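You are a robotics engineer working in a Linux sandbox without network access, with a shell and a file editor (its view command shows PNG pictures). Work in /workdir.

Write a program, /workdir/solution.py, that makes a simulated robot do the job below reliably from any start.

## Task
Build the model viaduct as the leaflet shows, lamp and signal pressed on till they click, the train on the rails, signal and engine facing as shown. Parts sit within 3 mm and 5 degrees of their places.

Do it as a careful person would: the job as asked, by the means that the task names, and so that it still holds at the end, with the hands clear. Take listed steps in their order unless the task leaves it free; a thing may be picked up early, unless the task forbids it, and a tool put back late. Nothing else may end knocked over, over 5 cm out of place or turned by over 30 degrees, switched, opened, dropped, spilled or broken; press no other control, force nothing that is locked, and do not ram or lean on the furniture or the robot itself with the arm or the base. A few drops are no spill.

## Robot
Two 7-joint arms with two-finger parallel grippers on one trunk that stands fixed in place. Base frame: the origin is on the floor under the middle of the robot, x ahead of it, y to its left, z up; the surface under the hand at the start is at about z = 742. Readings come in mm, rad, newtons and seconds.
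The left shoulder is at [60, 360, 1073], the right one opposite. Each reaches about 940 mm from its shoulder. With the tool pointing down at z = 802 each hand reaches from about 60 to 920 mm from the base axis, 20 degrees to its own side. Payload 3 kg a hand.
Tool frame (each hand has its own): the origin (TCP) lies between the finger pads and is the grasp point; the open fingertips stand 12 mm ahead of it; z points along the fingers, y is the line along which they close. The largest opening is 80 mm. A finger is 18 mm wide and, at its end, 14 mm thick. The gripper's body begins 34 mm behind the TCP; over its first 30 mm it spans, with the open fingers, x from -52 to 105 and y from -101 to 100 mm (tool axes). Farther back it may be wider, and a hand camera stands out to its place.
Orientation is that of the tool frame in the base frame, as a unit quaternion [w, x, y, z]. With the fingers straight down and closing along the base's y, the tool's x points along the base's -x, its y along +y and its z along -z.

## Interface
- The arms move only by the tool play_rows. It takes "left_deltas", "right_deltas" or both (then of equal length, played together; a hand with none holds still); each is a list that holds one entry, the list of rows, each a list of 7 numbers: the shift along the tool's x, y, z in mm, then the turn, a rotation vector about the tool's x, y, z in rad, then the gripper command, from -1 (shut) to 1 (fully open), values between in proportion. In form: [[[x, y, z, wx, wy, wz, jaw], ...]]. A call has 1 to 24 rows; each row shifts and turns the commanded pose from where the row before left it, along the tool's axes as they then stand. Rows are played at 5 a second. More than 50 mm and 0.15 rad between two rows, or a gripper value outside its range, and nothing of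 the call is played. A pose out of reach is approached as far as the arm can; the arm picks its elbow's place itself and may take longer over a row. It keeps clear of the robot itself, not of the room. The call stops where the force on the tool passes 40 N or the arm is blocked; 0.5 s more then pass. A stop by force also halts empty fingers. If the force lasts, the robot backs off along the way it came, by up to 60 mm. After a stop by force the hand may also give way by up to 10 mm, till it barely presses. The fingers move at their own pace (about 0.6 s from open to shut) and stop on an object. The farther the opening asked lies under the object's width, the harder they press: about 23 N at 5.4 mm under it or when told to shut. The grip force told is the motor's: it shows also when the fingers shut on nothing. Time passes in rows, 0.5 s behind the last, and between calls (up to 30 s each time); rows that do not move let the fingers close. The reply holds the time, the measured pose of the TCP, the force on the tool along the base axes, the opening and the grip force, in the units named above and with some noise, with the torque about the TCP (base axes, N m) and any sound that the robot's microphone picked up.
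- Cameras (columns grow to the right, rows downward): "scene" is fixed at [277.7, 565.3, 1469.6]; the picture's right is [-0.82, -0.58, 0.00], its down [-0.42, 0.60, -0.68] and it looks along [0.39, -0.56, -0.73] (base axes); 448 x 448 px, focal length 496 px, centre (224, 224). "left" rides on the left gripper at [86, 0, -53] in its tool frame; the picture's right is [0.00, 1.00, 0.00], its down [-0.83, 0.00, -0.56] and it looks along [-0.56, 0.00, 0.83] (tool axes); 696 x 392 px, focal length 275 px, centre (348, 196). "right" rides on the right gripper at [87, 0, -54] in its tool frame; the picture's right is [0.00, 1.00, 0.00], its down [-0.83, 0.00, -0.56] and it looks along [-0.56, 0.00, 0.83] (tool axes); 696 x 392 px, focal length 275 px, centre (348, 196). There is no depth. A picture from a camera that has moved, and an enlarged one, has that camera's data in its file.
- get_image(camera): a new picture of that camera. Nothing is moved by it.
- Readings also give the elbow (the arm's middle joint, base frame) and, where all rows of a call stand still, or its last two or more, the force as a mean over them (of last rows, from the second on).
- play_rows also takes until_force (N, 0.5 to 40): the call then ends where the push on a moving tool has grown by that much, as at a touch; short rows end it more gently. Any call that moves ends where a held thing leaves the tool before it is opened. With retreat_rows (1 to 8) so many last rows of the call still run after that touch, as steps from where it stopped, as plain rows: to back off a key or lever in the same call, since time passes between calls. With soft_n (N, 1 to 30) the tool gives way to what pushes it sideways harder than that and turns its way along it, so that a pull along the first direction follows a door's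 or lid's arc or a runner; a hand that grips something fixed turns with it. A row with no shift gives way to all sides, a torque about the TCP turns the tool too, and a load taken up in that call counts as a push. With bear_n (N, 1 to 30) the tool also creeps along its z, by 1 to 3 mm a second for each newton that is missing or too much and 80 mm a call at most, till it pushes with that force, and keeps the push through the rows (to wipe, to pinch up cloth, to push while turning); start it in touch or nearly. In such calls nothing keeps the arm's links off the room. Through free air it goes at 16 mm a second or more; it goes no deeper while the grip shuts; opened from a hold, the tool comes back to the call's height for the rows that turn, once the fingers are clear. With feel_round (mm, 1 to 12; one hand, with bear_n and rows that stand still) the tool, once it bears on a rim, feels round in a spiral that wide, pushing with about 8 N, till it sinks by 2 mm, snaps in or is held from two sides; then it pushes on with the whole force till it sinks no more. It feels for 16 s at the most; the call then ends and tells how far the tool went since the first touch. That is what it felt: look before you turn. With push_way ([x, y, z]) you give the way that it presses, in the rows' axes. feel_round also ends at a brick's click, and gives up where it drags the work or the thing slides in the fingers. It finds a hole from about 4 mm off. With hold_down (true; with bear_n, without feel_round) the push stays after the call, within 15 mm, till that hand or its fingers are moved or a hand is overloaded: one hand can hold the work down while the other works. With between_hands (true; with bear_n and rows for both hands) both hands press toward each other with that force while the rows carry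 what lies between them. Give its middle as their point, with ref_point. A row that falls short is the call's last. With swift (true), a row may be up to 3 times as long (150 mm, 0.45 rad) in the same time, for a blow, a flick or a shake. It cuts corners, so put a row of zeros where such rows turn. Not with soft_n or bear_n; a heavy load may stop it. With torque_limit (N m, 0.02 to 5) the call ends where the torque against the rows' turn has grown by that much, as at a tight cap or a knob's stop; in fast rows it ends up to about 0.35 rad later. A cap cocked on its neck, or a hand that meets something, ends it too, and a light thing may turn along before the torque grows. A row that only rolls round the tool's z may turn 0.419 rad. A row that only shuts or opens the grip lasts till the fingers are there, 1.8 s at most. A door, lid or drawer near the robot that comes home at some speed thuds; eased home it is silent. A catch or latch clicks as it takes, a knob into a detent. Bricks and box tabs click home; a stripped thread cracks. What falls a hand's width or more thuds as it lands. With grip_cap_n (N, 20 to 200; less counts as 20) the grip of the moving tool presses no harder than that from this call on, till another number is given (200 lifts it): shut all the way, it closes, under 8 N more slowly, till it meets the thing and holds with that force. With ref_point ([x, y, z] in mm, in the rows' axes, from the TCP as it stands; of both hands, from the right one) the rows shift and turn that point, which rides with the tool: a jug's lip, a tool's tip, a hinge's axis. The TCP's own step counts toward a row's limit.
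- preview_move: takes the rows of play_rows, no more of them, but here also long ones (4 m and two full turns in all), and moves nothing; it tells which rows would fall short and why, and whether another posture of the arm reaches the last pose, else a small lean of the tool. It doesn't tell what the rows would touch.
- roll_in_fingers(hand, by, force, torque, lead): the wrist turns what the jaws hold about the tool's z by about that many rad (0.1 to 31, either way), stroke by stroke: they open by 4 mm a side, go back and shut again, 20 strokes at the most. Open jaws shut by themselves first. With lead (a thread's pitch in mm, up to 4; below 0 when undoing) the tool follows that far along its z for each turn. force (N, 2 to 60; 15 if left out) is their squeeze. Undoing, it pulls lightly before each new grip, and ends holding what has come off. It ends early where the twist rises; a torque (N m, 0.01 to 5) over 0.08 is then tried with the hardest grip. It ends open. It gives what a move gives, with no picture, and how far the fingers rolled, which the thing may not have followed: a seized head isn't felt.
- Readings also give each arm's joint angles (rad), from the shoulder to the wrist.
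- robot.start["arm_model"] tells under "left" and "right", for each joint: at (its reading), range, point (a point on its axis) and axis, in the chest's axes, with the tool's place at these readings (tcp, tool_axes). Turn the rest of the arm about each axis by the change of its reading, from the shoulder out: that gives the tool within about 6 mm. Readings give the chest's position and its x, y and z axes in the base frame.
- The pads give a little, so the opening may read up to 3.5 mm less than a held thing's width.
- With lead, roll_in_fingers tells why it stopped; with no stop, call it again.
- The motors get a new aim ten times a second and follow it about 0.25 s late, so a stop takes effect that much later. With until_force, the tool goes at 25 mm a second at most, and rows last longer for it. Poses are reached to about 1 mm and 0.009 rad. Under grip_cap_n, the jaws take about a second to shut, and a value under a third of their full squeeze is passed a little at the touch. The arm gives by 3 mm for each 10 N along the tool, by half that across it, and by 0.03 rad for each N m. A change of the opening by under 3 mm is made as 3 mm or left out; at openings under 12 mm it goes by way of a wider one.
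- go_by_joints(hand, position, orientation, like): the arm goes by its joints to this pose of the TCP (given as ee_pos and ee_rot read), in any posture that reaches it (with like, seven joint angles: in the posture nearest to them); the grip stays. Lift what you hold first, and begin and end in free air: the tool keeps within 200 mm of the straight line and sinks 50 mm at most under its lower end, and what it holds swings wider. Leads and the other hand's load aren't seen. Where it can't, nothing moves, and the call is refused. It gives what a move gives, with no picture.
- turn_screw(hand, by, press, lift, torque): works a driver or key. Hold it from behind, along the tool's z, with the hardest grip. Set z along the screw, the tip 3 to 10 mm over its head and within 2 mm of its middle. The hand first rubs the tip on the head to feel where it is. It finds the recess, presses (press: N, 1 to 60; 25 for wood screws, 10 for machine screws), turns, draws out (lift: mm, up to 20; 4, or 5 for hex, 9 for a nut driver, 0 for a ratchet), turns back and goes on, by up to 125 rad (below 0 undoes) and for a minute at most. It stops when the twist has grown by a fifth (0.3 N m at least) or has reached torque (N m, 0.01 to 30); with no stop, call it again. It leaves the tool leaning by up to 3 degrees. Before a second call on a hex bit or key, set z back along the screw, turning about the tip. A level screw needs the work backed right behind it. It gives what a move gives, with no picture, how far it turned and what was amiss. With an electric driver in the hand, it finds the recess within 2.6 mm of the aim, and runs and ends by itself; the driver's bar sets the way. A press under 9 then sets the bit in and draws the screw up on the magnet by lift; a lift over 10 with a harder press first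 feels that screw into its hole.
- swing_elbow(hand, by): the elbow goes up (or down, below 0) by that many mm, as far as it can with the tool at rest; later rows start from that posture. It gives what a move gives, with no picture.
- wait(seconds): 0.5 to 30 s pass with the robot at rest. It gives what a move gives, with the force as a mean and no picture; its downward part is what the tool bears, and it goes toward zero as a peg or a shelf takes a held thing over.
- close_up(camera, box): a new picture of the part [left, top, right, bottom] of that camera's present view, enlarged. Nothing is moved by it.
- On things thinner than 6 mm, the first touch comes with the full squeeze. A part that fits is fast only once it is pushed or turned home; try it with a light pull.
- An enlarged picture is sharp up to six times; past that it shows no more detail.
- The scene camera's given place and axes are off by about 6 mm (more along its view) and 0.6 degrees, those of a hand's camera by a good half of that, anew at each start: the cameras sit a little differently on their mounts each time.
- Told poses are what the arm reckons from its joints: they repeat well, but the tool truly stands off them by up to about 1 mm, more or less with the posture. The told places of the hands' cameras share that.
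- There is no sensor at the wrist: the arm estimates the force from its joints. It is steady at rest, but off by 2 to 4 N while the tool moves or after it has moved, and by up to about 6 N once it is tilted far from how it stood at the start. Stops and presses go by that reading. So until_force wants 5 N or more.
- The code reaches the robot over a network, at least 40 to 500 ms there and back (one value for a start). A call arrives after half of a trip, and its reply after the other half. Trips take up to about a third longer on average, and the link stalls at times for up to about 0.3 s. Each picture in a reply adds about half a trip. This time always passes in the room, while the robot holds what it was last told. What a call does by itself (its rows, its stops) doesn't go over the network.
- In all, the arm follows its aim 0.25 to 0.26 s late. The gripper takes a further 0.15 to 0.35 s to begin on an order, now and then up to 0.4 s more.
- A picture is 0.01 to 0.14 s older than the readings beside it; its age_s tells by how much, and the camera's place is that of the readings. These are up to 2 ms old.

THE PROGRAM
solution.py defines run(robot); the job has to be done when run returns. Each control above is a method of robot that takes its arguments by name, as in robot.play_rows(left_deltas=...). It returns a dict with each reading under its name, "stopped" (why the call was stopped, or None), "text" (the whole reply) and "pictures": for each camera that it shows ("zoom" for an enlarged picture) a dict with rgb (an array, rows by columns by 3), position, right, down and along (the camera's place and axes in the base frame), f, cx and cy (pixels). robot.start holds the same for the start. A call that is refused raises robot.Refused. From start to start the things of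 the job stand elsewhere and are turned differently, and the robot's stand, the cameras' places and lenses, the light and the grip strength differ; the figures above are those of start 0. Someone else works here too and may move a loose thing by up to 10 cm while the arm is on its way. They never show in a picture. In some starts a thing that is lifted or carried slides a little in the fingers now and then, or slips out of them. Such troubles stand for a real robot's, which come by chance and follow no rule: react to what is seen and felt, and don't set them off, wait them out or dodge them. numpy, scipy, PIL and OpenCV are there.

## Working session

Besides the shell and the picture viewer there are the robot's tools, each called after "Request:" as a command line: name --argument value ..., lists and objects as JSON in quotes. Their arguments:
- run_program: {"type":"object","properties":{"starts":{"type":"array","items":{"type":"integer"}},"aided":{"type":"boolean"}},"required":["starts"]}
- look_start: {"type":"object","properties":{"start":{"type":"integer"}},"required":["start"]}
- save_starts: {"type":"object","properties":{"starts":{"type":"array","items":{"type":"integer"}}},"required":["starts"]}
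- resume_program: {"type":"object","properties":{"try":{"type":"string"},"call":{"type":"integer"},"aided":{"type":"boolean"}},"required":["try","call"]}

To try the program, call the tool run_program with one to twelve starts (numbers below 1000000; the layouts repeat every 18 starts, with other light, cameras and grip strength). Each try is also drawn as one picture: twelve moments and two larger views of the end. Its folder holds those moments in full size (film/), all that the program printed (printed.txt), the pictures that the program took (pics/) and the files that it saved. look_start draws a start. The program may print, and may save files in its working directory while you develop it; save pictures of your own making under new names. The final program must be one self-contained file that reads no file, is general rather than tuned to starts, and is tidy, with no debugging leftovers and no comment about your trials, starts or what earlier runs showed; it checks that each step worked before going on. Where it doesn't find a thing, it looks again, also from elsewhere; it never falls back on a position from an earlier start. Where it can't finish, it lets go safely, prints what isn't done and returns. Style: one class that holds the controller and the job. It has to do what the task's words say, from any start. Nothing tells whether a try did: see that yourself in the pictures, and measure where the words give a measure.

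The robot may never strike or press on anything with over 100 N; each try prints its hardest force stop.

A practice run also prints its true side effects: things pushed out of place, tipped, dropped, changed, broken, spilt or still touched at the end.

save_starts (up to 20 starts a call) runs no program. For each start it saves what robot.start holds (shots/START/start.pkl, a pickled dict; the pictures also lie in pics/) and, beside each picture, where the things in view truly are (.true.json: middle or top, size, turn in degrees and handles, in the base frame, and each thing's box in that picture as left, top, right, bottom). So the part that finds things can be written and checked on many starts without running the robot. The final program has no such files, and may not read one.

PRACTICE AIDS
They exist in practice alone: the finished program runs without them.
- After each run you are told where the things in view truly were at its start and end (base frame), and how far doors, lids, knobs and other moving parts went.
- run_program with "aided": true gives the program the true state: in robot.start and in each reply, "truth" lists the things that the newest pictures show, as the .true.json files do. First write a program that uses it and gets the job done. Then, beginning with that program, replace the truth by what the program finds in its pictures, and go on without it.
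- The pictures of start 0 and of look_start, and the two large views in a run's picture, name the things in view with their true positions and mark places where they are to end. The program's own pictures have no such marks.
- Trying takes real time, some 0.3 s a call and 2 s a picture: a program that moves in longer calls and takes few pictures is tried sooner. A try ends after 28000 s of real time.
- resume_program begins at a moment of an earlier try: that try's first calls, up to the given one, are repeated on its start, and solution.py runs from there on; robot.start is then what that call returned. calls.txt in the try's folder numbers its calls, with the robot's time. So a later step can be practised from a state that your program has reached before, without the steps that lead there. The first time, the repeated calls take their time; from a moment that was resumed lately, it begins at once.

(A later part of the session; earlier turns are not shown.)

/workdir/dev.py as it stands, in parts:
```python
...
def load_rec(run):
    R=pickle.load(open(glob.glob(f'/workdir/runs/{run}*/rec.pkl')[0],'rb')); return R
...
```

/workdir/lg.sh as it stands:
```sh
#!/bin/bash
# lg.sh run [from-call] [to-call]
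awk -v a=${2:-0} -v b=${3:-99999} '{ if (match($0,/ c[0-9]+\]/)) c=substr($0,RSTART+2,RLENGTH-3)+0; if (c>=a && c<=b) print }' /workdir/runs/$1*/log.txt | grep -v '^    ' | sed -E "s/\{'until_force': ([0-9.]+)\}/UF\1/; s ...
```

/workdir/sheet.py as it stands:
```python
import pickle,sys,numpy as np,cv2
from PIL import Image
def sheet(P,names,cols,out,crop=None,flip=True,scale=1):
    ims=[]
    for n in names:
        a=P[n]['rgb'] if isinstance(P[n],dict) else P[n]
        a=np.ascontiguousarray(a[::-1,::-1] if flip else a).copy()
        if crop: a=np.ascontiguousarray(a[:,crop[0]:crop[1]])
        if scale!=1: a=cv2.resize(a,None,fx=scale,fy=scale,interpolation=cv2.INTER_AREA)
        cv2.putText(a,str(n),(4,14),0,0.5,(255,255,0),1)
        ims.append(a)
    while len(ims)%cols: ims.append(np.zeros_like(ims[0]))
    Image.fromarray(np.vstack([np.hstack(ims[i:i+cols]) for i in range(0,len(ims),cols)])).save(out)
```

```bash
cd /workdir && cat dev.py showfit.py zoomfit.py t_why.py t_plan.py; ls runs; ls runs/013_start2* runs/013_start2*/film
```

```text
import pickle,sys,json,time,glob,os
for f in sorted(glob.glob('/workdir/src/*.py')): exec(compile(open(f).read(),f,'exec'))
from PIL import Image
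from sheet import sheet
np.set_printoptions(legacy='1.25',suppress=True,precision=2,linewidth=170)
def mkview(p,fix=np.eye(4)):
    R=np.array([p['right'],p['down'],p['along']]).T; U,_,V=np.linalg.svd(R)
    return SimpleNamespace(camera=pose(p['position'],U@V)@fix,f=p['f'],centre=np.array([p['cx'],p['cy']])-.5,rgb=p['rgb'],
        image=np.log(p['rgb'].astype(np.float32)+25),blockers=[])
def overlay(v,form,T,others=(),img=None,col=(0,255,255)):
    img=v.rgb.copy() if img is None else img
    t=trace_edges(v,form,T,list(others),1,0.3)
    if t is None: return img
    P=apply(T,form.edges.points[t.index]);H=form.edges.half[t.index]@T[:3,:3].T*0.6
    for a,b in zip(project(v,P-H)[0],project(v,P+H)[0]):
        cv2.line(img,tuple(np.rint(a*16).astype(int)),tuple(np.rint(b*16).astype(int)),col,1,cv2.LINE_AA,4)
    return img
NAMES={'scenic river base':'base','tall brick abutment':'abutment','brick pier':'pier','long brick parapet':'parapet','brick arch':'arch','viaduct deck':'deck','railway track':'track','model steam engine':'engine','model coal wagon':'wagon','model lineside hut':'hut','model lamp post':'lamp','model railway signal':'signal'}
def things_of(tr): return tr['things'] if isinstance(tr,dict) else tr
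MOUNT=pose((86,0,-53),np.array([[0,1,0],[-.8273,0,-.5617],[-.5617,0,.8273]]).T)
def realview(p,M=np.eye(4),gap=80):
    cam=told_camera(p); v=make_view(p,cam@M,cam@inverse(MOUNT),gap); v.rgb=p['rgb']; return v
def note(*a,**k): pass
note_state=note_play=note_view=note_fit=note_world=note_plan=note
def load_rec(run):
    R=pickle.load(open(glob.glob(f'/workdir/runs/{run}*/rec.pkl')[0],'rb')); return R
def rec_view(R,n):
    r=[r for r in R if r['what']=='view' and r['n']==n][0]; rgb=cv2.imdecode(r['jpg'],1)
    v=make_view(dict(rgb=rgb,f=r['f'],cx=r['cx'],cy=r['cy']),r['camera'],r['tool'],r['gap']); v.rgb=rgb; v.truth=r['truth']; return v
def yawof(T): return np.degrees(np.arctan2(T[1,0],T[0,0]))
from dev import *
K=make_kit(); R=load_rec(sys.argv[1]); ims={}
for n in map(int,sys.argv[2:]):
    v=rec_view(R,n); img=v.rgb.copy()
    for r in R:
        if r['n' if 'n' in r else 'what']==n and r['what']!='view':
            form=assembly([(K[m],p) for m,p in r['members']]) if r['name']=='asm' else K[r['name']]
            bl=[(K[b],p) for b,p in r['blockers'] if b!=r['name']]
            if os.environ.get('PRIOR'): img=overlay(v,form,r['prior'],bl,img,(255,0,255))
            img=overlay(v,form,r['frame'],bl,img,(0,255,255) if r['name']!='asm' else (255,255,0))
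    ims[f'{n}']=img
    if os.environ.get('RAW'): ims[f'{n} raw']=v.rgb
sheet(ims,list(ims),min(2,len(ims)),'v/fit.png')
from dev import *
# zoomfit.py run n[:p] ...  enlarged overlay of the fitted (or :p prior) pose
K=make_kit(); R=load_rec(sys.argv[1]); ims={}
for a in sys.argv[2:]:
    n=int(a.split(':')[0]); v=rec_view(R,n); r=[r for r in R if r.get('n')==n and r['what']!='view' and r['name']!='asm'][0]
    k=K[r['name']]; T=r['prior'] if ':p' in a else r['frame']
    px=project(v,apply(T,k.corners))[0].clip(0,(696,392)); lo,hi=px.min(0)-15,px.max(0)+15; s=440/(hi-lo).max(); c=(lo+hi)/2
    M=np.array([[s,0,220-s*c[0]],[0,s,220-s*c[1]]]); img=cv2.warpAffine(v.rgb,M,(440,440),flags=cv2.INTER_CUBIC)
    img=(255*(img/255)**.7).astype(np.uint8)
    t=trace_edges(v,k,T,[],1,.3); P=apply(T,k.edges.points[t.index]);H=k.edges.half[t.index]@T[:3,:3].T*.5
    if ':r' not in a:
      for p,q in zip(project(v,P-H)[0]@M[:,:2].T+M[:,2],project(v,P+H)[0]@M[:,:2].T+M[:,2]): cv2.line(img,tuple(np.rint(p*16).astype(int)),tuple(np.rint(q*16).astype(int)),(0,255,255),1,cv2.LINE_AA,4)
    ims[a]=img
sheet(ims,list(ims),min(3,len(ims)),'v/fit.png')
from dev import *
def why(B,part):
    kind=part.kind; gs=grasps_of(kind,part.frame); out=[]
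    clouds={'fix':B.fixtures,'own':apply(part.frame,kind.skin)}
    for i,(k,T) in enumerate(B.things([part])):
        if np.linalg.norm(T[:3,3]-part.frame[:3,3])<300: clouds[k.name+str(i)]=apply(T,k.skin)
    for g in gs:
        t=part.frame@g.frame; lean=np.degrees(np.arccos(-t[2,2]))
        if lean>32 or abs(t[2,1])>.2: continue
        room=[solve_arm(a,[t])[1][0] for a in B.arms.values()]
        res={n:hand_gaps(t,g.opening,c) for n,c in clouds.items()}
        out.append((min(min(r[0],r[1]-2.7) for r in res.values()),f"w{g.width} lean{lean:.0f} yaw{yawof(t):.0f} room{np.array(room)} low{height_over_table(fingers(g.opening),t):.1f} "+str({n:np.array(r) for n,r in res.items() if r[0]<.5 or r[1]<3})))
    print(kind.name,part.frame[:3,3],yawof(part.frame),len(gs),B.mat)
    for o in sorted(out,key=lambda o:-o[0])[:int(os.environ.get('N',4))]: print('   ',o[1])
for a in sys.argv[1:]:
    s,name=a.split(':'); s=int(s)
    B=ViaductBuilder(SimpleNamespace(start=pickle.load(open(f'shots/{s}/start.pkl','rb'))))
    mat,_,known=pickle.load(open(f'v/known{s}.pkl','rb')); B.mat=mat
    P=pickle.load(open(f'runs/007_start{s}/pics.pkl','rb')); cal=pickle.load(open('cal.pkl','rb'))[0]
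    views=[realview(P[f's_{h}{i}'],cal[s,h]) for h in('left','right') for i in range(6)]
    B.base.frame=known[0][1]
    for n,T in known[1:]: next(p for p in B.parts if p.kind.name==n and p.frame is None).frame=T
    st=find_strangers(views,B.things(),mat); B.fixtures=np.vstack([find_leaflets(cache(partial(plan_layer,views,BENCH)),BENCH,mat),st])
    for slot,p in zip(B.slots,B.parts):
        if slot.kind.name==name: print(s,end=' '); why(B,p); break
        p.frame=B.base.frame@slot.place
from dev import *
def note_plan(p):
    t = p.part.frame @ p.grasp.frame; e = p.end @ p.grasp.frame
    lean = lambda t: round(float(np.degrees(np.arccos(np.clip(-t[2, 2], -1, 1)))))
    OUT.append(f"{p.part.kind.name[:4]}:{p.hand[0]}{p.cost:.0f}/w{p.grasp.width:.0f}/{lean(t)},{lean(e)}{'' if p.twin is not None else '*'+str(p.end[:2,3].round().astype(int))}")
import dev; dev.note_plan=note_plan
for s in map(int,sys.argv[1:]):
    t0=time.time(); OUT=[]
    B=ViaductBuilder(SimpleNamespace(start=pickle.load(open(f'shots/{s}/start.pkl','rb'))))
    mat,_,known=pickle.load(open(f'v/known{s}.pkl','rb')); B.mat=mat
    P=pickle.load(open(f'runs/007_start{s}/pics.pkl','rb')); cal=pickle.load(open('cal.pkl','rb'))[0]
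    views=[realview(P[f's_{h}{i}'],cal[s,h]) for h in('left','right') for i in range(6)]
    B.base.frame=known[0][1]; tr=things_of(P['start']['truth'])
    for n in ('abutment','pier'):
        known=[k for k in known if k[0]!=n]+[(n,pose(np.array(t['centre'])-turn(Z,t['yaw'])@B.kit[n].centre,turn(Z,t['yaw']))) for t in tr if NAMES[t['name']]==n]
    for n,T in known[1:]: next(p for p in B.parts if p.kind.name==n and p.frame is None).frame=T
    st=find_strangers(views,B.things(),mat); B.fixtures=np.vstack([find_leaflets(cache(partial(plan_layer,views,BENCH)),BENCH,mat),st])
    for slot in B.slots:
        for _ in range(9):
            try: p=B.next_move(slot); note_plan(p); p.part.early_moves+=p.early
            except RuntimeError as e: OUT.append('FAIL '+slot.kind.name); p=SimpleNamespace(part=B.loose(slot.kind)[0],end=B.base.frame@slot.place,twin=1)
            p.part.frame=p.end
            if p.twin is not None: p.part.slot=slot; slot.part=p.part; break
    print(s,round(time.time()-t0),' '.join(OUT),flush=True)
002_start1
003_start0
004_start0
005_start0
006_start0
007_start0
007_start1
007_start11
007_start15
007_start16
007_start2
007_start4
007_start9
008_start1
009_start0
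010_start0
011_start0
012_start0
012_start2
012_start3
013_start0
013_start2
013_start3
013_start4
runs/013_start2:
calls.txt
film
film.png
log.txt
pics
printed.txt
rec.pkl
solution.py

runs/013_start2/film:
00_0s.png
01_36s.png
02_58s.png
03_79s.png
04_131s.png
05_155s.png
06_194s.png
07_232s.png
08_305s.png
09_361s.png
10_432s.png
11_506s.png
```

```bash
cd /workdir && W=260 ./lg.sh 013_start2 94 146; echo; W=260 ./lg.sh 013_start2 155 166
```

```text
[c94] site v29 asm 1.00 <743.0,-65.0,742.0 yaw-90.0 tilt0.2> d [-0. 0. 0.] [0. 0. 0.]
[c94] built v29 abutment 0.69 <743.2,-172.5,752.4 yaw-90.5 tilt0.4> d [ 0.1 -0.3 0.2] [-0.3 -0.1 -0.4]
[c94] state
[c94] PLAN pier left cost 3.35 w 44 lean 16 15 from <840.3,78.3,742.3 yaw160.9 tilt1.5> to slot
[c95] play l 1 t=215 [ 743.9 -171.7 882. ] err [ 0.3 -0.1 -1.2] 0.38 F [0.7, -1.0, 0.4] gap 52.60 
[c96] play l 14 t=219 [836.5 79.4 851.4] err [-1. 0.8 -0.3] 0.12 F [-1.8, -2.4, -1.8] gap 52.60 
[c97] loose v30 pier 0.81 <839.9,78.3,742.5 yaw161.1 tilt0.1> d [0.3 0. 0.2] [-0.1 1.3 0.2]
[c98] play l 4 UF10 t=220 [838.1 78.2 836.6] err [-0.4 -0.4 -0.3] 0.29 F [-1.1, -3.4, 1.5] gap 52.60 
[c99] play l 10 UF7 t=223 [838.4 79.1 801.8] err [-0.1 0.5 -0.1] 0.29 F [-1.2, -0.6, -1.8] gap 52.60 
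[c100] play l 1 t=225 [838.3 79.1 801.7] err [-0.2 0.5 -0.2] 0.29 F [-1.3, -0.5, -1.5] gap 43.60 
[c101] play l 5 t=226 [838. 78.7 827.2] err [-0.4 -0.1 0.4] 0.29 F [-2.0, -1.3, -1.9] gap 43.60 
[c102] play l 22 t=232 [688.1 -28.7 839.5] err [-0.2 -0.5 -0.9] 0.41 F [1.1, -1.2, -2.0] gap 43.60 
[c103] load v31 pier 0.65 <686.9,-31.4,780.6 yaw90.4 tilt1.0> d [-0.2 -0.1 -0.1] [0. 0.6 0.1]
[c103] site v31 asm 0.92 <742.9,-65.1,742.3 yaw-90.1 tilt0.2> d [-0. 0. -0.] [ 0. -0. -0.]
[c104] play l 6 t=234 [743.3 -28.2 835.7] err [0.1 0.1 1.1] 0.27 F [-0.1, -3.0, -0.5] gap 43.60 
[c105] play l 5 UF10 t=235 [743.4 -28.4 822.6] err [ 0.2 -0.1 0.1] 0.23 F [1.0, -1.8, -0.1] gap 43.60 
[c106] load v32 pier 0.31 <742.7,-86.2,785.3 yaw89.3 tilt55.6> d [ -0.1 -31.2 9.2] [-55.7 0.2 -0.5]
[c106] site v32 asm 0.91 <742.9,-65.0,742.2 yaw-90.1 tilt0.2> d [-0. -0. -0.] [ 0. -0. -0.]
[c106] miss 62.39
[c107] play l 11 UF10 t=238 [742.9 -26.3 827.4] err [-0. 2.2 -4.2] 28.18 F [-0.7, -1.2, -1.0] gap 43.60 left hand out of reach, approached as far as the arm can: row 6 (row 6: the arm is stretched; short by 2.0 mm and 0.122 rad)
[c107] MISHAP the hand met something
[c108] play l 7 t=240 [742.5 -5.3 867.4] err [-0.4 23.2 -9.2] 28.26 F [0.9, -0.3, -1.1] gap 43.60 
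[c109] play l 24 t=246 [528.8 29.3 851.7] err [ 0.4 0.8 -1.6] 0.74 F [0.0, -2.2, 2.5] gap 43.60 
[c110] play l 24 UF6 t=251 [528. 29. 788.9] err [-0.4 0.5 0.6] 0.56 F [0.5, -0.9, 0.3] gap 43.60 
[c111] play l 1 t=252 [528. 29. 788.9] err [-0.4 0.5 0.6] 0.45 F [0.5, -1.0, 0.7] gap 53.60 
[c112] play l 7 t=254 [527.7 29.8 833.2] err [-0.6 1.1 -0.4] 0.45 F [0.1, -2.4, 1.3] gap 53.60 
[c113] play l 11 t=257 [ 467.1 32.6 1005.5] err [-1. 2.1 0.4] 0.48 F [-0.4, -3.7, -0.6] gap 53.60 
[c115] play l 14 t=261 [ 528.2 16.8 1012.3] err [-0.2 0.6 0.7] 0.26 F [0.5, -1.4, -0.6] gap 53.60 
[c117] play l 24 t=266 [ 530.8 24. 1012. ] err [-0. 0.7 0.1] 0.50 F [1.4, -0.9, -1.0] gap 53.60 
[c118] play l 23 t=271 [ 532.7 29.8 1012.2] err [-0.6 -0.1 0.2] 0.26 F [-2.6, 0.4, -2.3] gap 53.60 
[c119] site v33 asm 0.86 <742.4,-64.7,742.0 yaw-89.9 tilt0.1> d [-0. -0. 0.] [ 0. -0.1 -0. ]
[c119] review hut 0.74 <676.6,143.1,742.6 yaw168.0 tilt0.7>
[c119] review arch 0.63 <682.4,234.7,742.0 yaw102.7 tilt0.2>
[c119] review arch 0.69 <561.8,117.7,741.4 yaw56.0 tilt1.9>
[c119] review deck 0.83 <557.9,-51.3,742.0 yaw-135.1 tilt0.9>
[c119] review engine 0.63 <454.2,-0.1,740.4 yaw-0.2 tilt0.8>
[c119] found pier 0.54 <503.1,-12.8,753.1 yaw51.9 tilt87.5>
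[c119] state
[c119] PLAN pier left cost 12.14 w 44 lean 31 30 from <909.0,276.4,742.3 yaw-163.1 tilt0.9> to <479.0,-270.0,740.0 yaw180.0 tilt0.0>
[c120] play l 14 t=305 [906.4 274.3 850.7] err [ 1. -0.2 -1.9] 0.66 F [-1.1, -0.5, -1.7] gap 53.60 
[c121] loose v36 pier 0.41 <908.3,276.7,742.3 yaw-162.6 tilt1.5> d [-0.3 0. 0. ] [0.6 0.8 0.4]
[c122] play l 4 UF10 t=306 [905.5 273.6 837.3] err [-0.1 -0.6 -0.4] 0.47 F [-1.5, -0.5, -1.0] gap 53.60 
[c123] play l 10 UF7 t=309 [905. 273.1 801.8] err [-0.6 -1.1 -0.9] 0.47 F [-1.4, -2.9, -0.4] gap 53.60 
[c124] play l 1 t=311 [905.6 273.6 802. ] err [-0. -0.6 -0.7] 0.63 F [0.1, -2.4, -1.2] gap 43.60 
[c125] play l 5 t=312 [905.6 273.8 827.5] err [-0. -0.2 0.1] 0.57 F [-0.2, -1.3, -2.2] gap 43.60 
[c126] play l 24 t=318 [ 474.3 -270.1 921.9] err [-1.1 -0.1 3.9] 0.85 F [-1.2, -0.7, -2.9] gap 43.60 
[c127] play l 4 t=319 [ 475.8 -269.9 825. ] err [0.4 0.1 0.3] 0.47 F [-2.3, -0.5, -2.9] gap 43.60 
[c128] load v37 pier 0.86 <474.8,-269.8,764.9 yaw-179.9 tilt4.8> d [-0.7 0.3 0.1] [0.5 5. 0.1]
[c129] play l 5 UF10 t=321 [ 473.9 -270.9 808.3] err [ 0.4 -0.9 1. ] 0.62 F [-1.4, -2.2, -4.2] gap 43.60 
[c130] play l 10 UF5 t=324 [ 473.3 -270.8 800.3] err [-0.2 -0.8 0. ] 0.57 F [-0.6, -1.8, -1.2] gap 43.60 STOP10
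[c131] play l 1 t=325 [ 474.1 -269.9 800.3] err [0.6 0.1 0. ] 0.57 F [-0.3, -1.7, -1.3] gap 53.60 
[c132] play l 7 t=327 [ 473.7 -270. 845.4] err [-0.1 -0.1 0.1] 0.57 F [0.9, -0.6, -2.5] gap 53.60 
[c132] state
[c132] PLAN pier right cost 0.12 w 44 lean 0 0 from <478.9,-271.3,741.0 yaw-179.7 tilt0.5> to slot
[c133] play r 1 t=330 [ 379.3 -479.8 1060.2] err [-0.5 0.1 -0.1] 0.11 F [-0.4, 0.0, 1.1] gap 53.00 
[c134] play l 24 t=336 [ 389.2 408.9 1037.7] err [ 0.1 1.5 -4.4] 0.88 F [1.0, -0.5, -2.0] gap 53.60 
[c135] play l 3 t=337 [ 380.2 480.5 1058.9] err [ 0.2 0.5 -1.1] 0.38 F [1.0, -0.7, -1.7] gap 53.60 
[c136] play r 10 t=339 [ 477.9 -270. 848.8] err [-0.9 0.8 0.3] 0.31 F [-1.2, -0.1, 1.3] gap 53.00 
[c137] loose v38 pier 0.57 <478.7,-270.1,740.0 yaw-179.7 tilt0.2> d [-0.2 0.9 -1. ] [ 0.5 -0. 0. ]
[c138] play r 5 UF10 t=341 [ 478. -270.1 832. ] err [-0.6 0.1 -0.5] 0.36 F [-0.7, -1.2, 1.9] gap 53.00 
[c139] play r 10 UF7 t=344 [ 478.4 -269.8 797. ] err [-0.2 0.4 -0.5] 0.31 F [-1.5, -0.3, 2.0] gap 53.00 
[c140] play r 1 t=345 [ 478.2 -269.7 797.1] err [-0.4 0.5 -0.4] 0.26 F [-1.4, 0.1, 1.9] gap 43.40 
[c141] play r 5 t=347 [ 477.9 -269.9 821.8] err [-0.5 0.1 -0.5] 0.26 F [-0.7, -0.8, -0.1] gap 43.40 
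[c142] play r 14 t=350 [687.1 -30.4 838.3] err [-0.2 -0.2 0.2] 0.17 F [-1.9, -0.7, 0.6] gap 43.40 
[c143] load v39 pier 0.77 <686.6,-29.4,781.3 yaw-90.0 tilt0.1> d [-0. 0.2 0.2] [ 0. -0.1 -0.1]
[c143] site v39 asm 0.91 <742.2,-64.9,742.0 yaw-90.0 tilt0.2> d [ 0. -0. 0.1] [-0. 0.1 0. ]
[c144] play r 6 t=352 [724.2 -30.5 845.7] err [-18.2 -0.1 13.7] 0.41 F [-2.6, 0.4, 0.6] gap 43.40 right hand out of reach, approached as far as the arm can: row 4 (row 4: joint 1 at its end (1 is at the shoulder); short by 10.0 mm and 0.0 rad)
[c144] MISHAP the arm fell short
[c145] play r 7 t=354 [724.2 -30.2 891.4] err [-0.9 0.2 1.6] 0.39 F [-0.9, -0.3, -0.4] gap 43.40 
[c146] play r 6 t=357 [627.9 -90.1 843.7] err [-0.9 0.4 -0.3] 0.08 F [-1.0, 0.7, -0.2] gap 43.40 

[c155] site v40 asm 0.81 <741.6,-65.3,742.6 yaw-90.1 tilt0.3> d [0. 0. 0.] [-0. 0. -0.]
[c155] review pier 0.51 <503.0,-13.9,753.3 yaw77.3 tilt87.6>
[c155] review hut 0.76 <675.8,142.5,743.0 yaw167.2 tilt0.1>
[c155] review arch 0.67 <682.6,234.5,741.9 yaw102.2 tilt0.5>
[c155] review arch 0.62 <561.5,116.9,741.7 yaw55.8 tilt1.8>
[c155] review deck 0.84 <558.0,-52.3,742.6 yaw-135.1 tilt0.8>
[c155] review track 0.60 <601.9,-324.6,743.9 yaw-91.1 tilt0.3>
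[c155] review parapet 0.81 <650.3,-337.9,743.1 yaw90.6 tilt1.7>
[c155] review parapet 0.83 <685.4,-303.2,743.3 yaw-95.2 tilt2.4>
[c155] review lamp 0.69 <830.3,-317.3,750.5 yaw-95.1 tilt94.2>
[c155] review wagon 0.51 <781.1,-250.1,743.7 yaw128.7 tilt0.6>
[c155] review engine 0.49 <454.3,-0.8,740.6 yaw-0.3 tilt0.5>
[c155] found pier 0.73 <627.5,-89.5,743.6 yaw60.1 tilt0.3>
[c155] state
[c155] PLAN pier right cost 0.11 w 44 lean 0 0 from <627.5,-89.5,743.6 yaw60.1 tilt0.3> to slot
[c156] play r 21 t=383 [627.9 -89.7 851. ] err [ 0.5 0.1 -0.1] 0.32 F [-0.4, -0.6, 1.6] gap 53.40 
[c157] loose v43 pier 0.86 <628.2,-89.5,742.6 yaw60.1 tilt0.4> d [ 0.7 -0. -1. ] [ 0.1 -0. -0. ]
[c158] play r 4 UF10 t=384 [627.6 -89.6 834.6] err [-0.4 0.3 -0.5] 0.24 F [-1.3, -1.2, 2.6] gap 53.40 
[c159] play r 10 UF7 t=387 [628.7 -88.9 800.1] err [0.7 1. 0. ] 0.24 F [-0.4, 0.9, 1.4] gap 53.40 
[c160] play r 1 t=388 [628.8 -89. 800.2] err [0.8 0.9 0.1] 0.24 F [-0.2, 0.7, 1.2] gap 43.40 
[c161] play r 5 t=390 [628.5 -89.5 824.5] err [ 0.2 0. -0.6] 0.24 F [-0.6, -0.5, -0.3] gap 43.40 
[c162] play r 7 t=392 [686.6 -29.4 839.8] err [-0.3 -0.4 0.4] 0.39 F [-1.8, -1.4, 0.3] gap 43.40 
[c163] load v44 pier 0.75 <686.6,-29.8,782.2 yaw89.7 tilt0.5> d [-0.1 0.6 -0.3] [-0.5 0.1 -0.2]
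[c163] site v44 asm 0.91 <742.5,-65.1,742.4 yaw-89.9 tilt0.2> d [-0. 0. -0.] [-0. -0. 0.]
[c164] play r 6 t=394 [726.3 -29.1 847.7] err [-16.5 0.6 14.4] 0.39 F [-1.5, -0.6, 1.1] gap 43.40 right hand out of reach, approached as far as the arm can: row 4 (row 4: joint 1 at its end (1 is at the shoulder); short by 9.0 mm and 0.0 rad)
[c164] MISHAP the arm fell short
[c165] play r 7 t=396 [725.6 -29.5 893.4] err [-1.6 -0.1 1.6] 0.56 F [-0.2, -1.0, -0.3] gap 43.40 
[c166] play r 6 t=398 [628.2 -89.6 845.6] err [-1. 0.1 0.6] 0.45 F [-0.7, -1.0, 0.9] gap 43.40 
```

View /workdir/runs/013_start2/film.png

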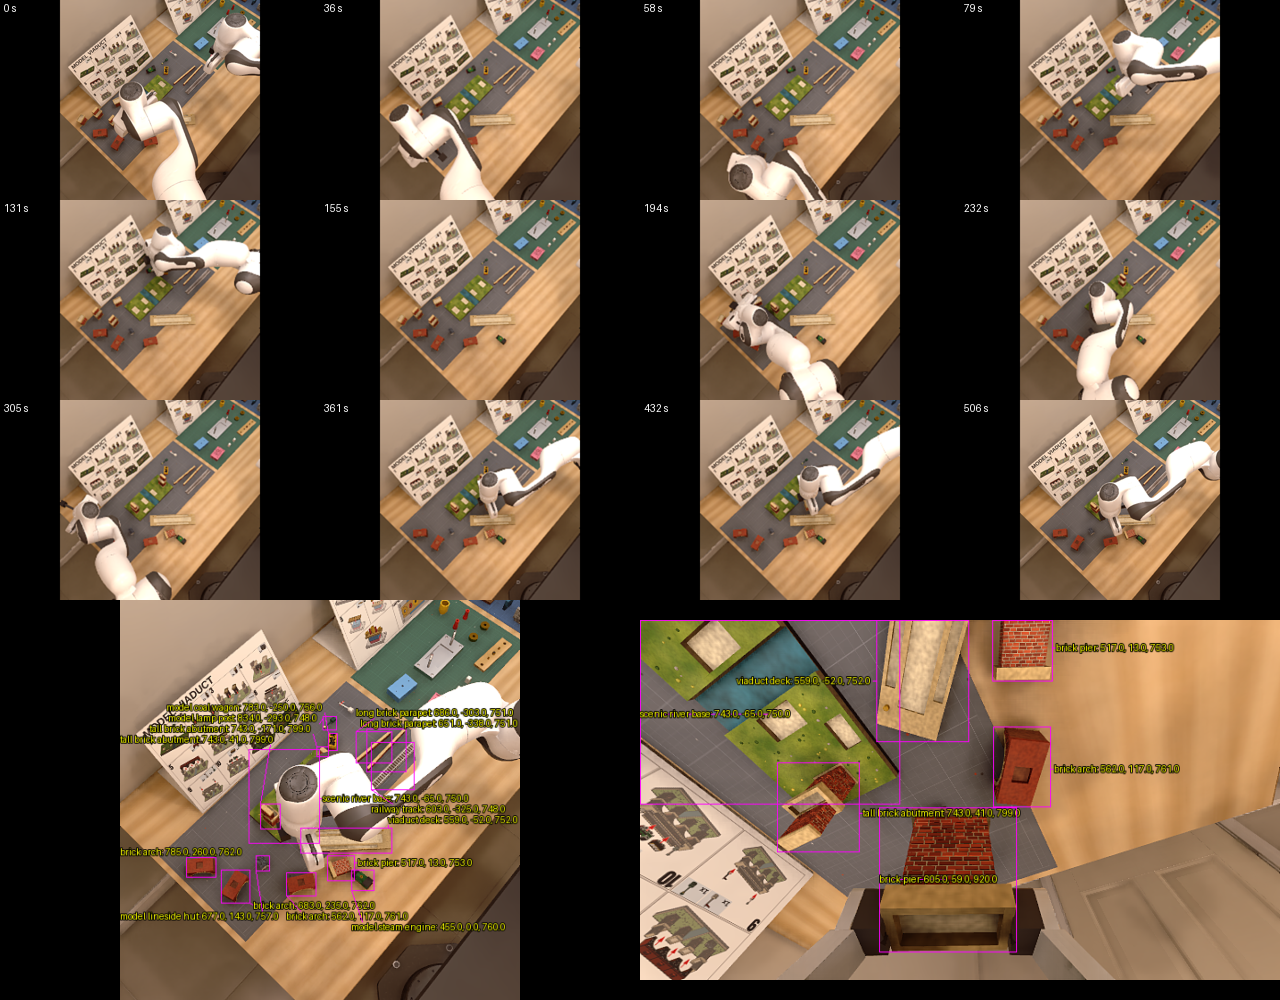

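```bash
cd /workdir && sed -n 140,146p runs/013_start2/calls.txt | cut -c1-400; RAW=1 PRIOR=1 python showfit.py 013_start2 31 32; python - <<'E'
import pickle
from dev import *
R=load_rec('013_start2')
for r in R:
    if r['what']=='state':
        st=pickle.loads(r['blob']); print(r['call'], np.array(st['reading']['left_joint angles']), np.array(st['reading']['right_joint angles']))
st=pickle.load(open('shots/0/start.pkl','rb')); print(st['arm_model']['right'])
for run in ('013_start0','013_start3','013_start4'):
  R=load_rec(run); print(run)
  for r in R:
    if r['what']=='state':
        st=pickle.loads(r['blob']); print(r['call'], np.array(st['reading']['left_joint angles']), np.array(st['reading']['right_joint angles']))
E
```

```text
140 345.3 s play_rows
141 346.9 s play_rows
142 350.5 s play_rows
143 350.6 s close_up
144 352.2 s play_rows
145 354.2 s play_rows
146 356.6 s play_rows
45 [-0.35 -0.65 -0.01  2.71 -0.    1.08 -0.35] [ 0.08  0.62  0.37  1.38 -0.55  0.76 -2.48]
58 [-0.35 -0.65 -0.01  2.71 -0.    1.08 -0.35] [ 1.34  0.46 -0.52  2.4   0.14  0.17  0.76]
76 [ 0.43  0.85  0.01  1.26 -0.    1.02  0.43] [ 0.71 -1.08 -0.9   2.64 -0.78  1.42  0.32]
94 [ 0.13  1.44  1.05  0.86 -0.41  0.75 -1.09] [ 0.71 -1.08 -0.9   2.64 -0.78  1.42  0.32]
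119 [ 0.3   0.04  0.33  2.29 -0.53  0.52 -2.09] [ 0.71 -1.08 -0.9   2.64 -0.77  1.42  0.32]
132 [ 0.96  0.83  0.12  1.5  -1.    0.72 -1.36] [ 0.7  -1.08 -0.9   2.64 -0.77  1.42  0.32]
155 [ 0.2  -0.74 -0.53  2.69 -0.38  1.15 -0.04] [ 2.29 -1.38 -1.43  2.05 -1.64  1.31 -2.33]
176 [ 0.2  -0.74 -0.52  2.69 -0.38  1.15 -0.04] [ 2.6  -0.38 -2.15  2.03  0.07  0.67  2.07]
197 [ 0.2  -0.74 -0.52  2.69 -0.37  1.15 -0.04] [ 2.72 -0.3  -2.29  2.05  0.19  0.62  2.06]
{'at': [-0.02845, -0.13387, 0.0075, 2.40855, 0.0007, 0.86568, -0.02112], 'range': [[-2.86234, 2.86234], [-1.72788, 1.72788], [-2.86234, 2.86234], [0.10472, 3.03687], [-2.86234, 2.86234], [-0.57596, 3.12414], [-3.64774, 2.07694]], 'point': [[60.0, -360.0, 0.0], [60.0, -360.0, 0.0], [17.8, -358.8, 313.2], [99.6, -360.5, 324.2], [445.6, -368.0, 138.6], [445.6, -368.0, 138.6], [533.7, -369.9, 31.7]], 'axis': [[0.0, 0.0, 1.0], [0.0285, 0.9996, 0.0], [-0.1335, 0.0038, 0.991], [0.021, 0.9998, -0.001], [0.7622, -0.0167, -0.6471], [0.0215, 0.9998, -0.0004], [0.0013, -0.0005, -1.0]], 'slides': [False, False, False, False, False, False, False], 'tcp': [533.9, -370.0, -68.3], 'tool_axes': [[-1.0, 0.0005, -0.0013], [0.0005, 1.0, -0.0005], [0.0013, -0.0005, -1.0]]}
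013_start0
47 [-0.18 -0.66 -0.17  2.7  -0.12  1.09 -0.26] [ 0.36  0.37  0.14  1.71 -0.47  0.65 -2.34]
60 [-0.18 -0.66 -0.17  2.7  -0.12  1.09 -0.26] [ 0.64  0.29  0.12  2.56 -0.12  0.3  -0.7 ]
74 [-0.18 -0.66 -0.17  2.7  -0.12  1.09 -0.26] [ 0.51  0.11 -0.13  2.72 -0.05  0.57 -0.1 ]
92 [ 0.33  0.52  0.1   1.86 -0.06  0.78  0.46] [ 0.07 -0.7  -0.4   2.7  -0.28  1.11 -0.12]
109 [ 0.34  0.98  0.56  1.18 -0.51  1.12 -2.22] [ 0.07 -0.7  -0.4   2.7  -0.28  1.11 -0.12]
126 [ 0.23  0.69  0.34  1.69 -0.28  0.82 -0.87] [ 0.07 -0.7  -0.39  2.7  -0.28  1.11 -0.12]
139 [ 0.35  0.54  0.35  1.98 -0.28  0.67 -0.7 ] [ 0.07 -0.7  -0.39  2.7  -0.28  1.11 -0.12]
156 [ 0.34  0.79  0.34  1.5  -0.3   0.9  -0.79] [ 0.06 -0.7  -0.39  2.7  -0.28  1.11 -0.12]
186 [ 0.24  0.16  0.29  2.14 -0.51  0.53 -2.22] [ 0.06 -0.7  -0.39  2.7  -0.28  1.11 -0.12]
208 [ 0.63  0.54 -0.11  2.1  -0.2   0.32  0.73] [ 0.06 -0.7  -0.39  2.7  -0.28  1.11 -0.12]
227 [ 0.18  0.58  0.34  1.79 -0.26  0.81 -0.92] [ 0.06 -0.7  -0.39  2.7  -0.28  1.11 -0.12]
244 [ 0.36  0.83  0.39  1.37 -0.34  1.01 -0.75] [ 0.06 -0.7  -0.39  2.7  -0.28  1.11 -0.12]
265 [-0.35 -0.64 -0.01  2.69 -0.    1.09 -0.36] [ 0.39  0.59  0.17  1.75 -0.17  0.75 -0.93]
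283 [-0.3  -0.64 -0.06  2.7  -0.04  1.08 -0.33] [ 0.56 -0.36  0.24  2.71 -0.45  0.53 -1.98]
305 [ 0.25  0.64  0.36  1.65 -0.27  0.9  -0.85] [-0.34 -0.65 -0.02  2.71 -0.01  1.07 -0.35]
325 [-0.33 -0.64 -0.03  2.7  -0.02  1.08 -0.35] [ 0.29  0.54  0.23  1.75 -0.15  0.88 -0.98]
344 [-0.33 -0.64 -0.03  2.7  -0.02  1.08 -0.35] [ 0.26  0.61  0.28  1.62 -0.19  0.95 -0.98]
362 [-0.33 -0.64 -0.03  2.7  -0.02  1.08 -0.35] [ 0.41  0.47  0.13  1.82 -0.08  0.84 -0.99]
375 [-0.33 -0.64 -0.03  2.7  -0.02  1.08 -0.35] [ 0.64  0.44  0.14  2.31 -0.07  0.34 -0.62]
388 [-0.33 -0.64 -0.03  2.7  -0.02  1.08 -0.35] [ 2.37  1.37 -1.12  2.57 -0.01 -0.19 -1.37]
427 [ 0.14 -0.14  0.66  2.45 -0.43  0.54 -1.99] [ 2.02  0.84 -2.46  2.68  0.53  1.22 -0.81]
480 [-0.49 -0.66  0.12  2.71  0.09  1.09 -0.43] [ 0.79  0.35 -0.39  1.8   0.25  0.52 -3.3 ]
515 [-0.48 -0.66  0.12  2.72  0.09  1.08 -0.42] [ 0.45  0.46 -0.14  1.53  0.61  0.99  1.78]
523 [-0.32 -0.69  0.08  2.93 -0.47  0.74 -1.75] [ 0.11 -0.7  -0.43  2.69 -0.3   1.14 -0.09]
531 [-0.53 -0.61  0.32  2.82 -0.3   0.89 -1.45] [ 0.11 -0.7  -0.43  2.68 -0.3   1.14 -0.09]
539 [-0.7  -0.53  0.48  2.71 -0.18  1.06 -1.15] [ 0.11 -0.7  -0.43  2.68 -0.3   1.14 -0.09]
545 [-0.92 -0.49  0.63  2.62 -0.04  1.2  -0.88] [ 0.11 -0.7  -0.43  2.69 -0.3   1.14 -0.09]
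013_start3
47 [-0.18 -0.65 -0.17  2.7  -0.12  1.09 -0.26] [ 0.39  0.35  0.09  1.75 -0.44  0.63 -2.37]
68 [ 0.97  0.6  -0.57  1.84  0.44  0.82  0.47] [-0.03 -0.68 -0.31  2.7  -0.22  1.1  -0.17]
87 [ 0.22 -0.72 -0.53  2.67 -0.38  1.15 -0.04] [-0.03  0.35  0.41  1.91 -0.52  0.56 -2.41]
100 [ 0.22 -0.72 -0.53  2.67 -0.38  1.15 -0.04] [ 0.91  0.32 -0.05  2.46  0.07  0.37  0.8 ]
113 [ 0.22 -0.72 -0.53  2.67 -0.38  1.15 -0.04] [ 0.72  0.12 -0.14  2.81  0.02  0.23 -0.49]
127 [ 0.98  0.54 -0.25  2.12  0.25  0.52 -0.52] [ 0.05 -0.69 -0.38  2.7  -0.27  1.11 -0.12]
140 [ 0.33 -0.78 -0.62  2.67 -0.46  1.19  0.04] [ 1.18  0.61 -0.19  1.96  0.31  0.64  0.9 ]
149 [ 1.03 -0.5  -0.36  2.75 -0.78  0.84 -1.49] [ 0.49 -0.9  -0.74  2.67 -0.59  1.27  0.16]
157 [ 1.1  -0.41 -0.38  2.64 -0.69  1.03 -1.12] [ 0.48 -0.9  -0.74  2.67 -0.59  1.27  0.16]
165 [ 1.16 -0.33 -0.45  2.53 -0.56  1.19 -0.8 ] [ 0.48 -0.89 -0.74  2.67 -0.59  1.27  0.16]
171 [ 1.06 -0.24 -0.39  2.44 -0.38  1.29 -0.53] [ 0.48 -0.89 -0.74  2.67 -0.59  1.27  0.16]
177 [ 0.89 -0.2  -0.29  2.4  -0.2   1.34 -0.26] [ 0.48 -0.89 -0.74  2.67 -0.58  1.27  0.16]
183 [ 0.76 -0.19 -0.23  2.39 -0.04  1.36  0.04] [ 0.48 -0.89 -0.74  2.67 -0.58  1.27  0.16]
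013_start4
47 [ 0.15 -0.72 -0.48  2.69 -0.33  1.14 -0.07] [ 0.43  0.53  0.21  1.47 -0.55  0.79 -2.23]
63 [0.41 0.28 0.39 2.63 0.93 0.11 1.42] [-0.41 -0.65  0.05  2.71  0.04  1.08 -0.39]
81 [ 0.22  0.77  0.47  1.52 -0.41  0.95 -2.28] [-0.41 -0.65  0.05  2.71  0.04  1.08 -0.39]
97 [-0.15  0.46  0.46  2.02 -0.3   0.73 -2.61] [-0.41 -0.65  0.05  2.71  0.04  1.08 -0.39]
114 [ 0.3   0.64  0.22  1.75 -0.18  0.77 -0.91] [-0.41 -0.65  0.05  2.71  0.04  1.08 -0.39]
130 [ 0.25  0.55  0.17  1.9  -0.13  0.71 -1.03] [-0.41 -0.65  0.05  2.71  0.04  1.08 -0.39]
159 [0.46 1.02 0.03 1.09 0.12 1.26 0.47] [-0.41 -0.65  0.05  2.71  0.04  1.08 -0.39]
183 [ 0.39  0.63  0.18  1.66 -0.11  0.86 -0.91] [-0.41 -0.65  0.05  2.71  0.04  1.08 -0.39]
200 [ 0.25  0.45  0.12  1.96 -0.07  0.73 -1.12] [-0.41 -0.65  0.05  2.71  0.04  1.08 -0.39]
217 [ 0.31  0.53  0.16  1.83 -0.12  0.78 -0.99] [-0.41 -0.65  0.05  2.71  0.04  1.08 -0.39]
235 [-0.2  -0.66 -0.15  2.71 -0.1   1.08 -0.27] [ 0.27  0.76  0.45  1.48 -0.37  0.99 -0.81]
255 [ 0.14  0.45  0.3   1.9  -0.19  0.81 -0.97] [-0.42 -0.65  0.06  2.71  0.04  1.08 -0.39]
273 [-0.33 -0.65 -0.03  2.71 -0.01  1.08 -0.35] [ 0.35  0.64  0.36  1.58 -0.27  0.97 -0.83]
289 [-0.33 -0.65 -0.03  2.71 -0.01  1.08 -0.35] [ 0.35  0.78  0.36  1.35 -0.3   1.07 -0.85]
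305 [ 0.28  0.56  0.2   1.55 -0.43  0.69 -2.42] [-0.3  -0.64 -0.05  2.7  -0.03  1.09 -0.33]
318 [ 0.47  0.61  0.01  1.43 -0.43  0.88 -1.99] [-0.3  -0.64 -0.05  2.7  -0.03  1.09 -0.33]
331 [ 0.58  0.72 -0.12  1.22 -0.36  1.15 -1.62] [-0.3  -0.64 -0.05  2.7  -0.03  1.09 -0.33]
344 [ 0.59  0.93 -0.15  0.82 -0.28  1.5  -1.3 ] [-0.3  -0.64 -0.05  2.7  -0.04  1.09 -0.33]
355 [ 0.58  0.86 -0.12  0.94 -0.32  1.42 -1.34] [-0.3  -0.64 -0.05  2.7  -0.04  1.09 -0.33]
366 [ 0.53  0.81 -0.02  1.03 -0.41  1.36 -1.39] [-0.3  -0.64 -0.05  2.7  -0.04  1.09 -0.33]
375 [ 0.46  0.78  0.07  1.09 -0.45  1.3  -1.45] [-0.3  -0.64 -0.05  2.7  -0.04  1.09 -0.33]
```

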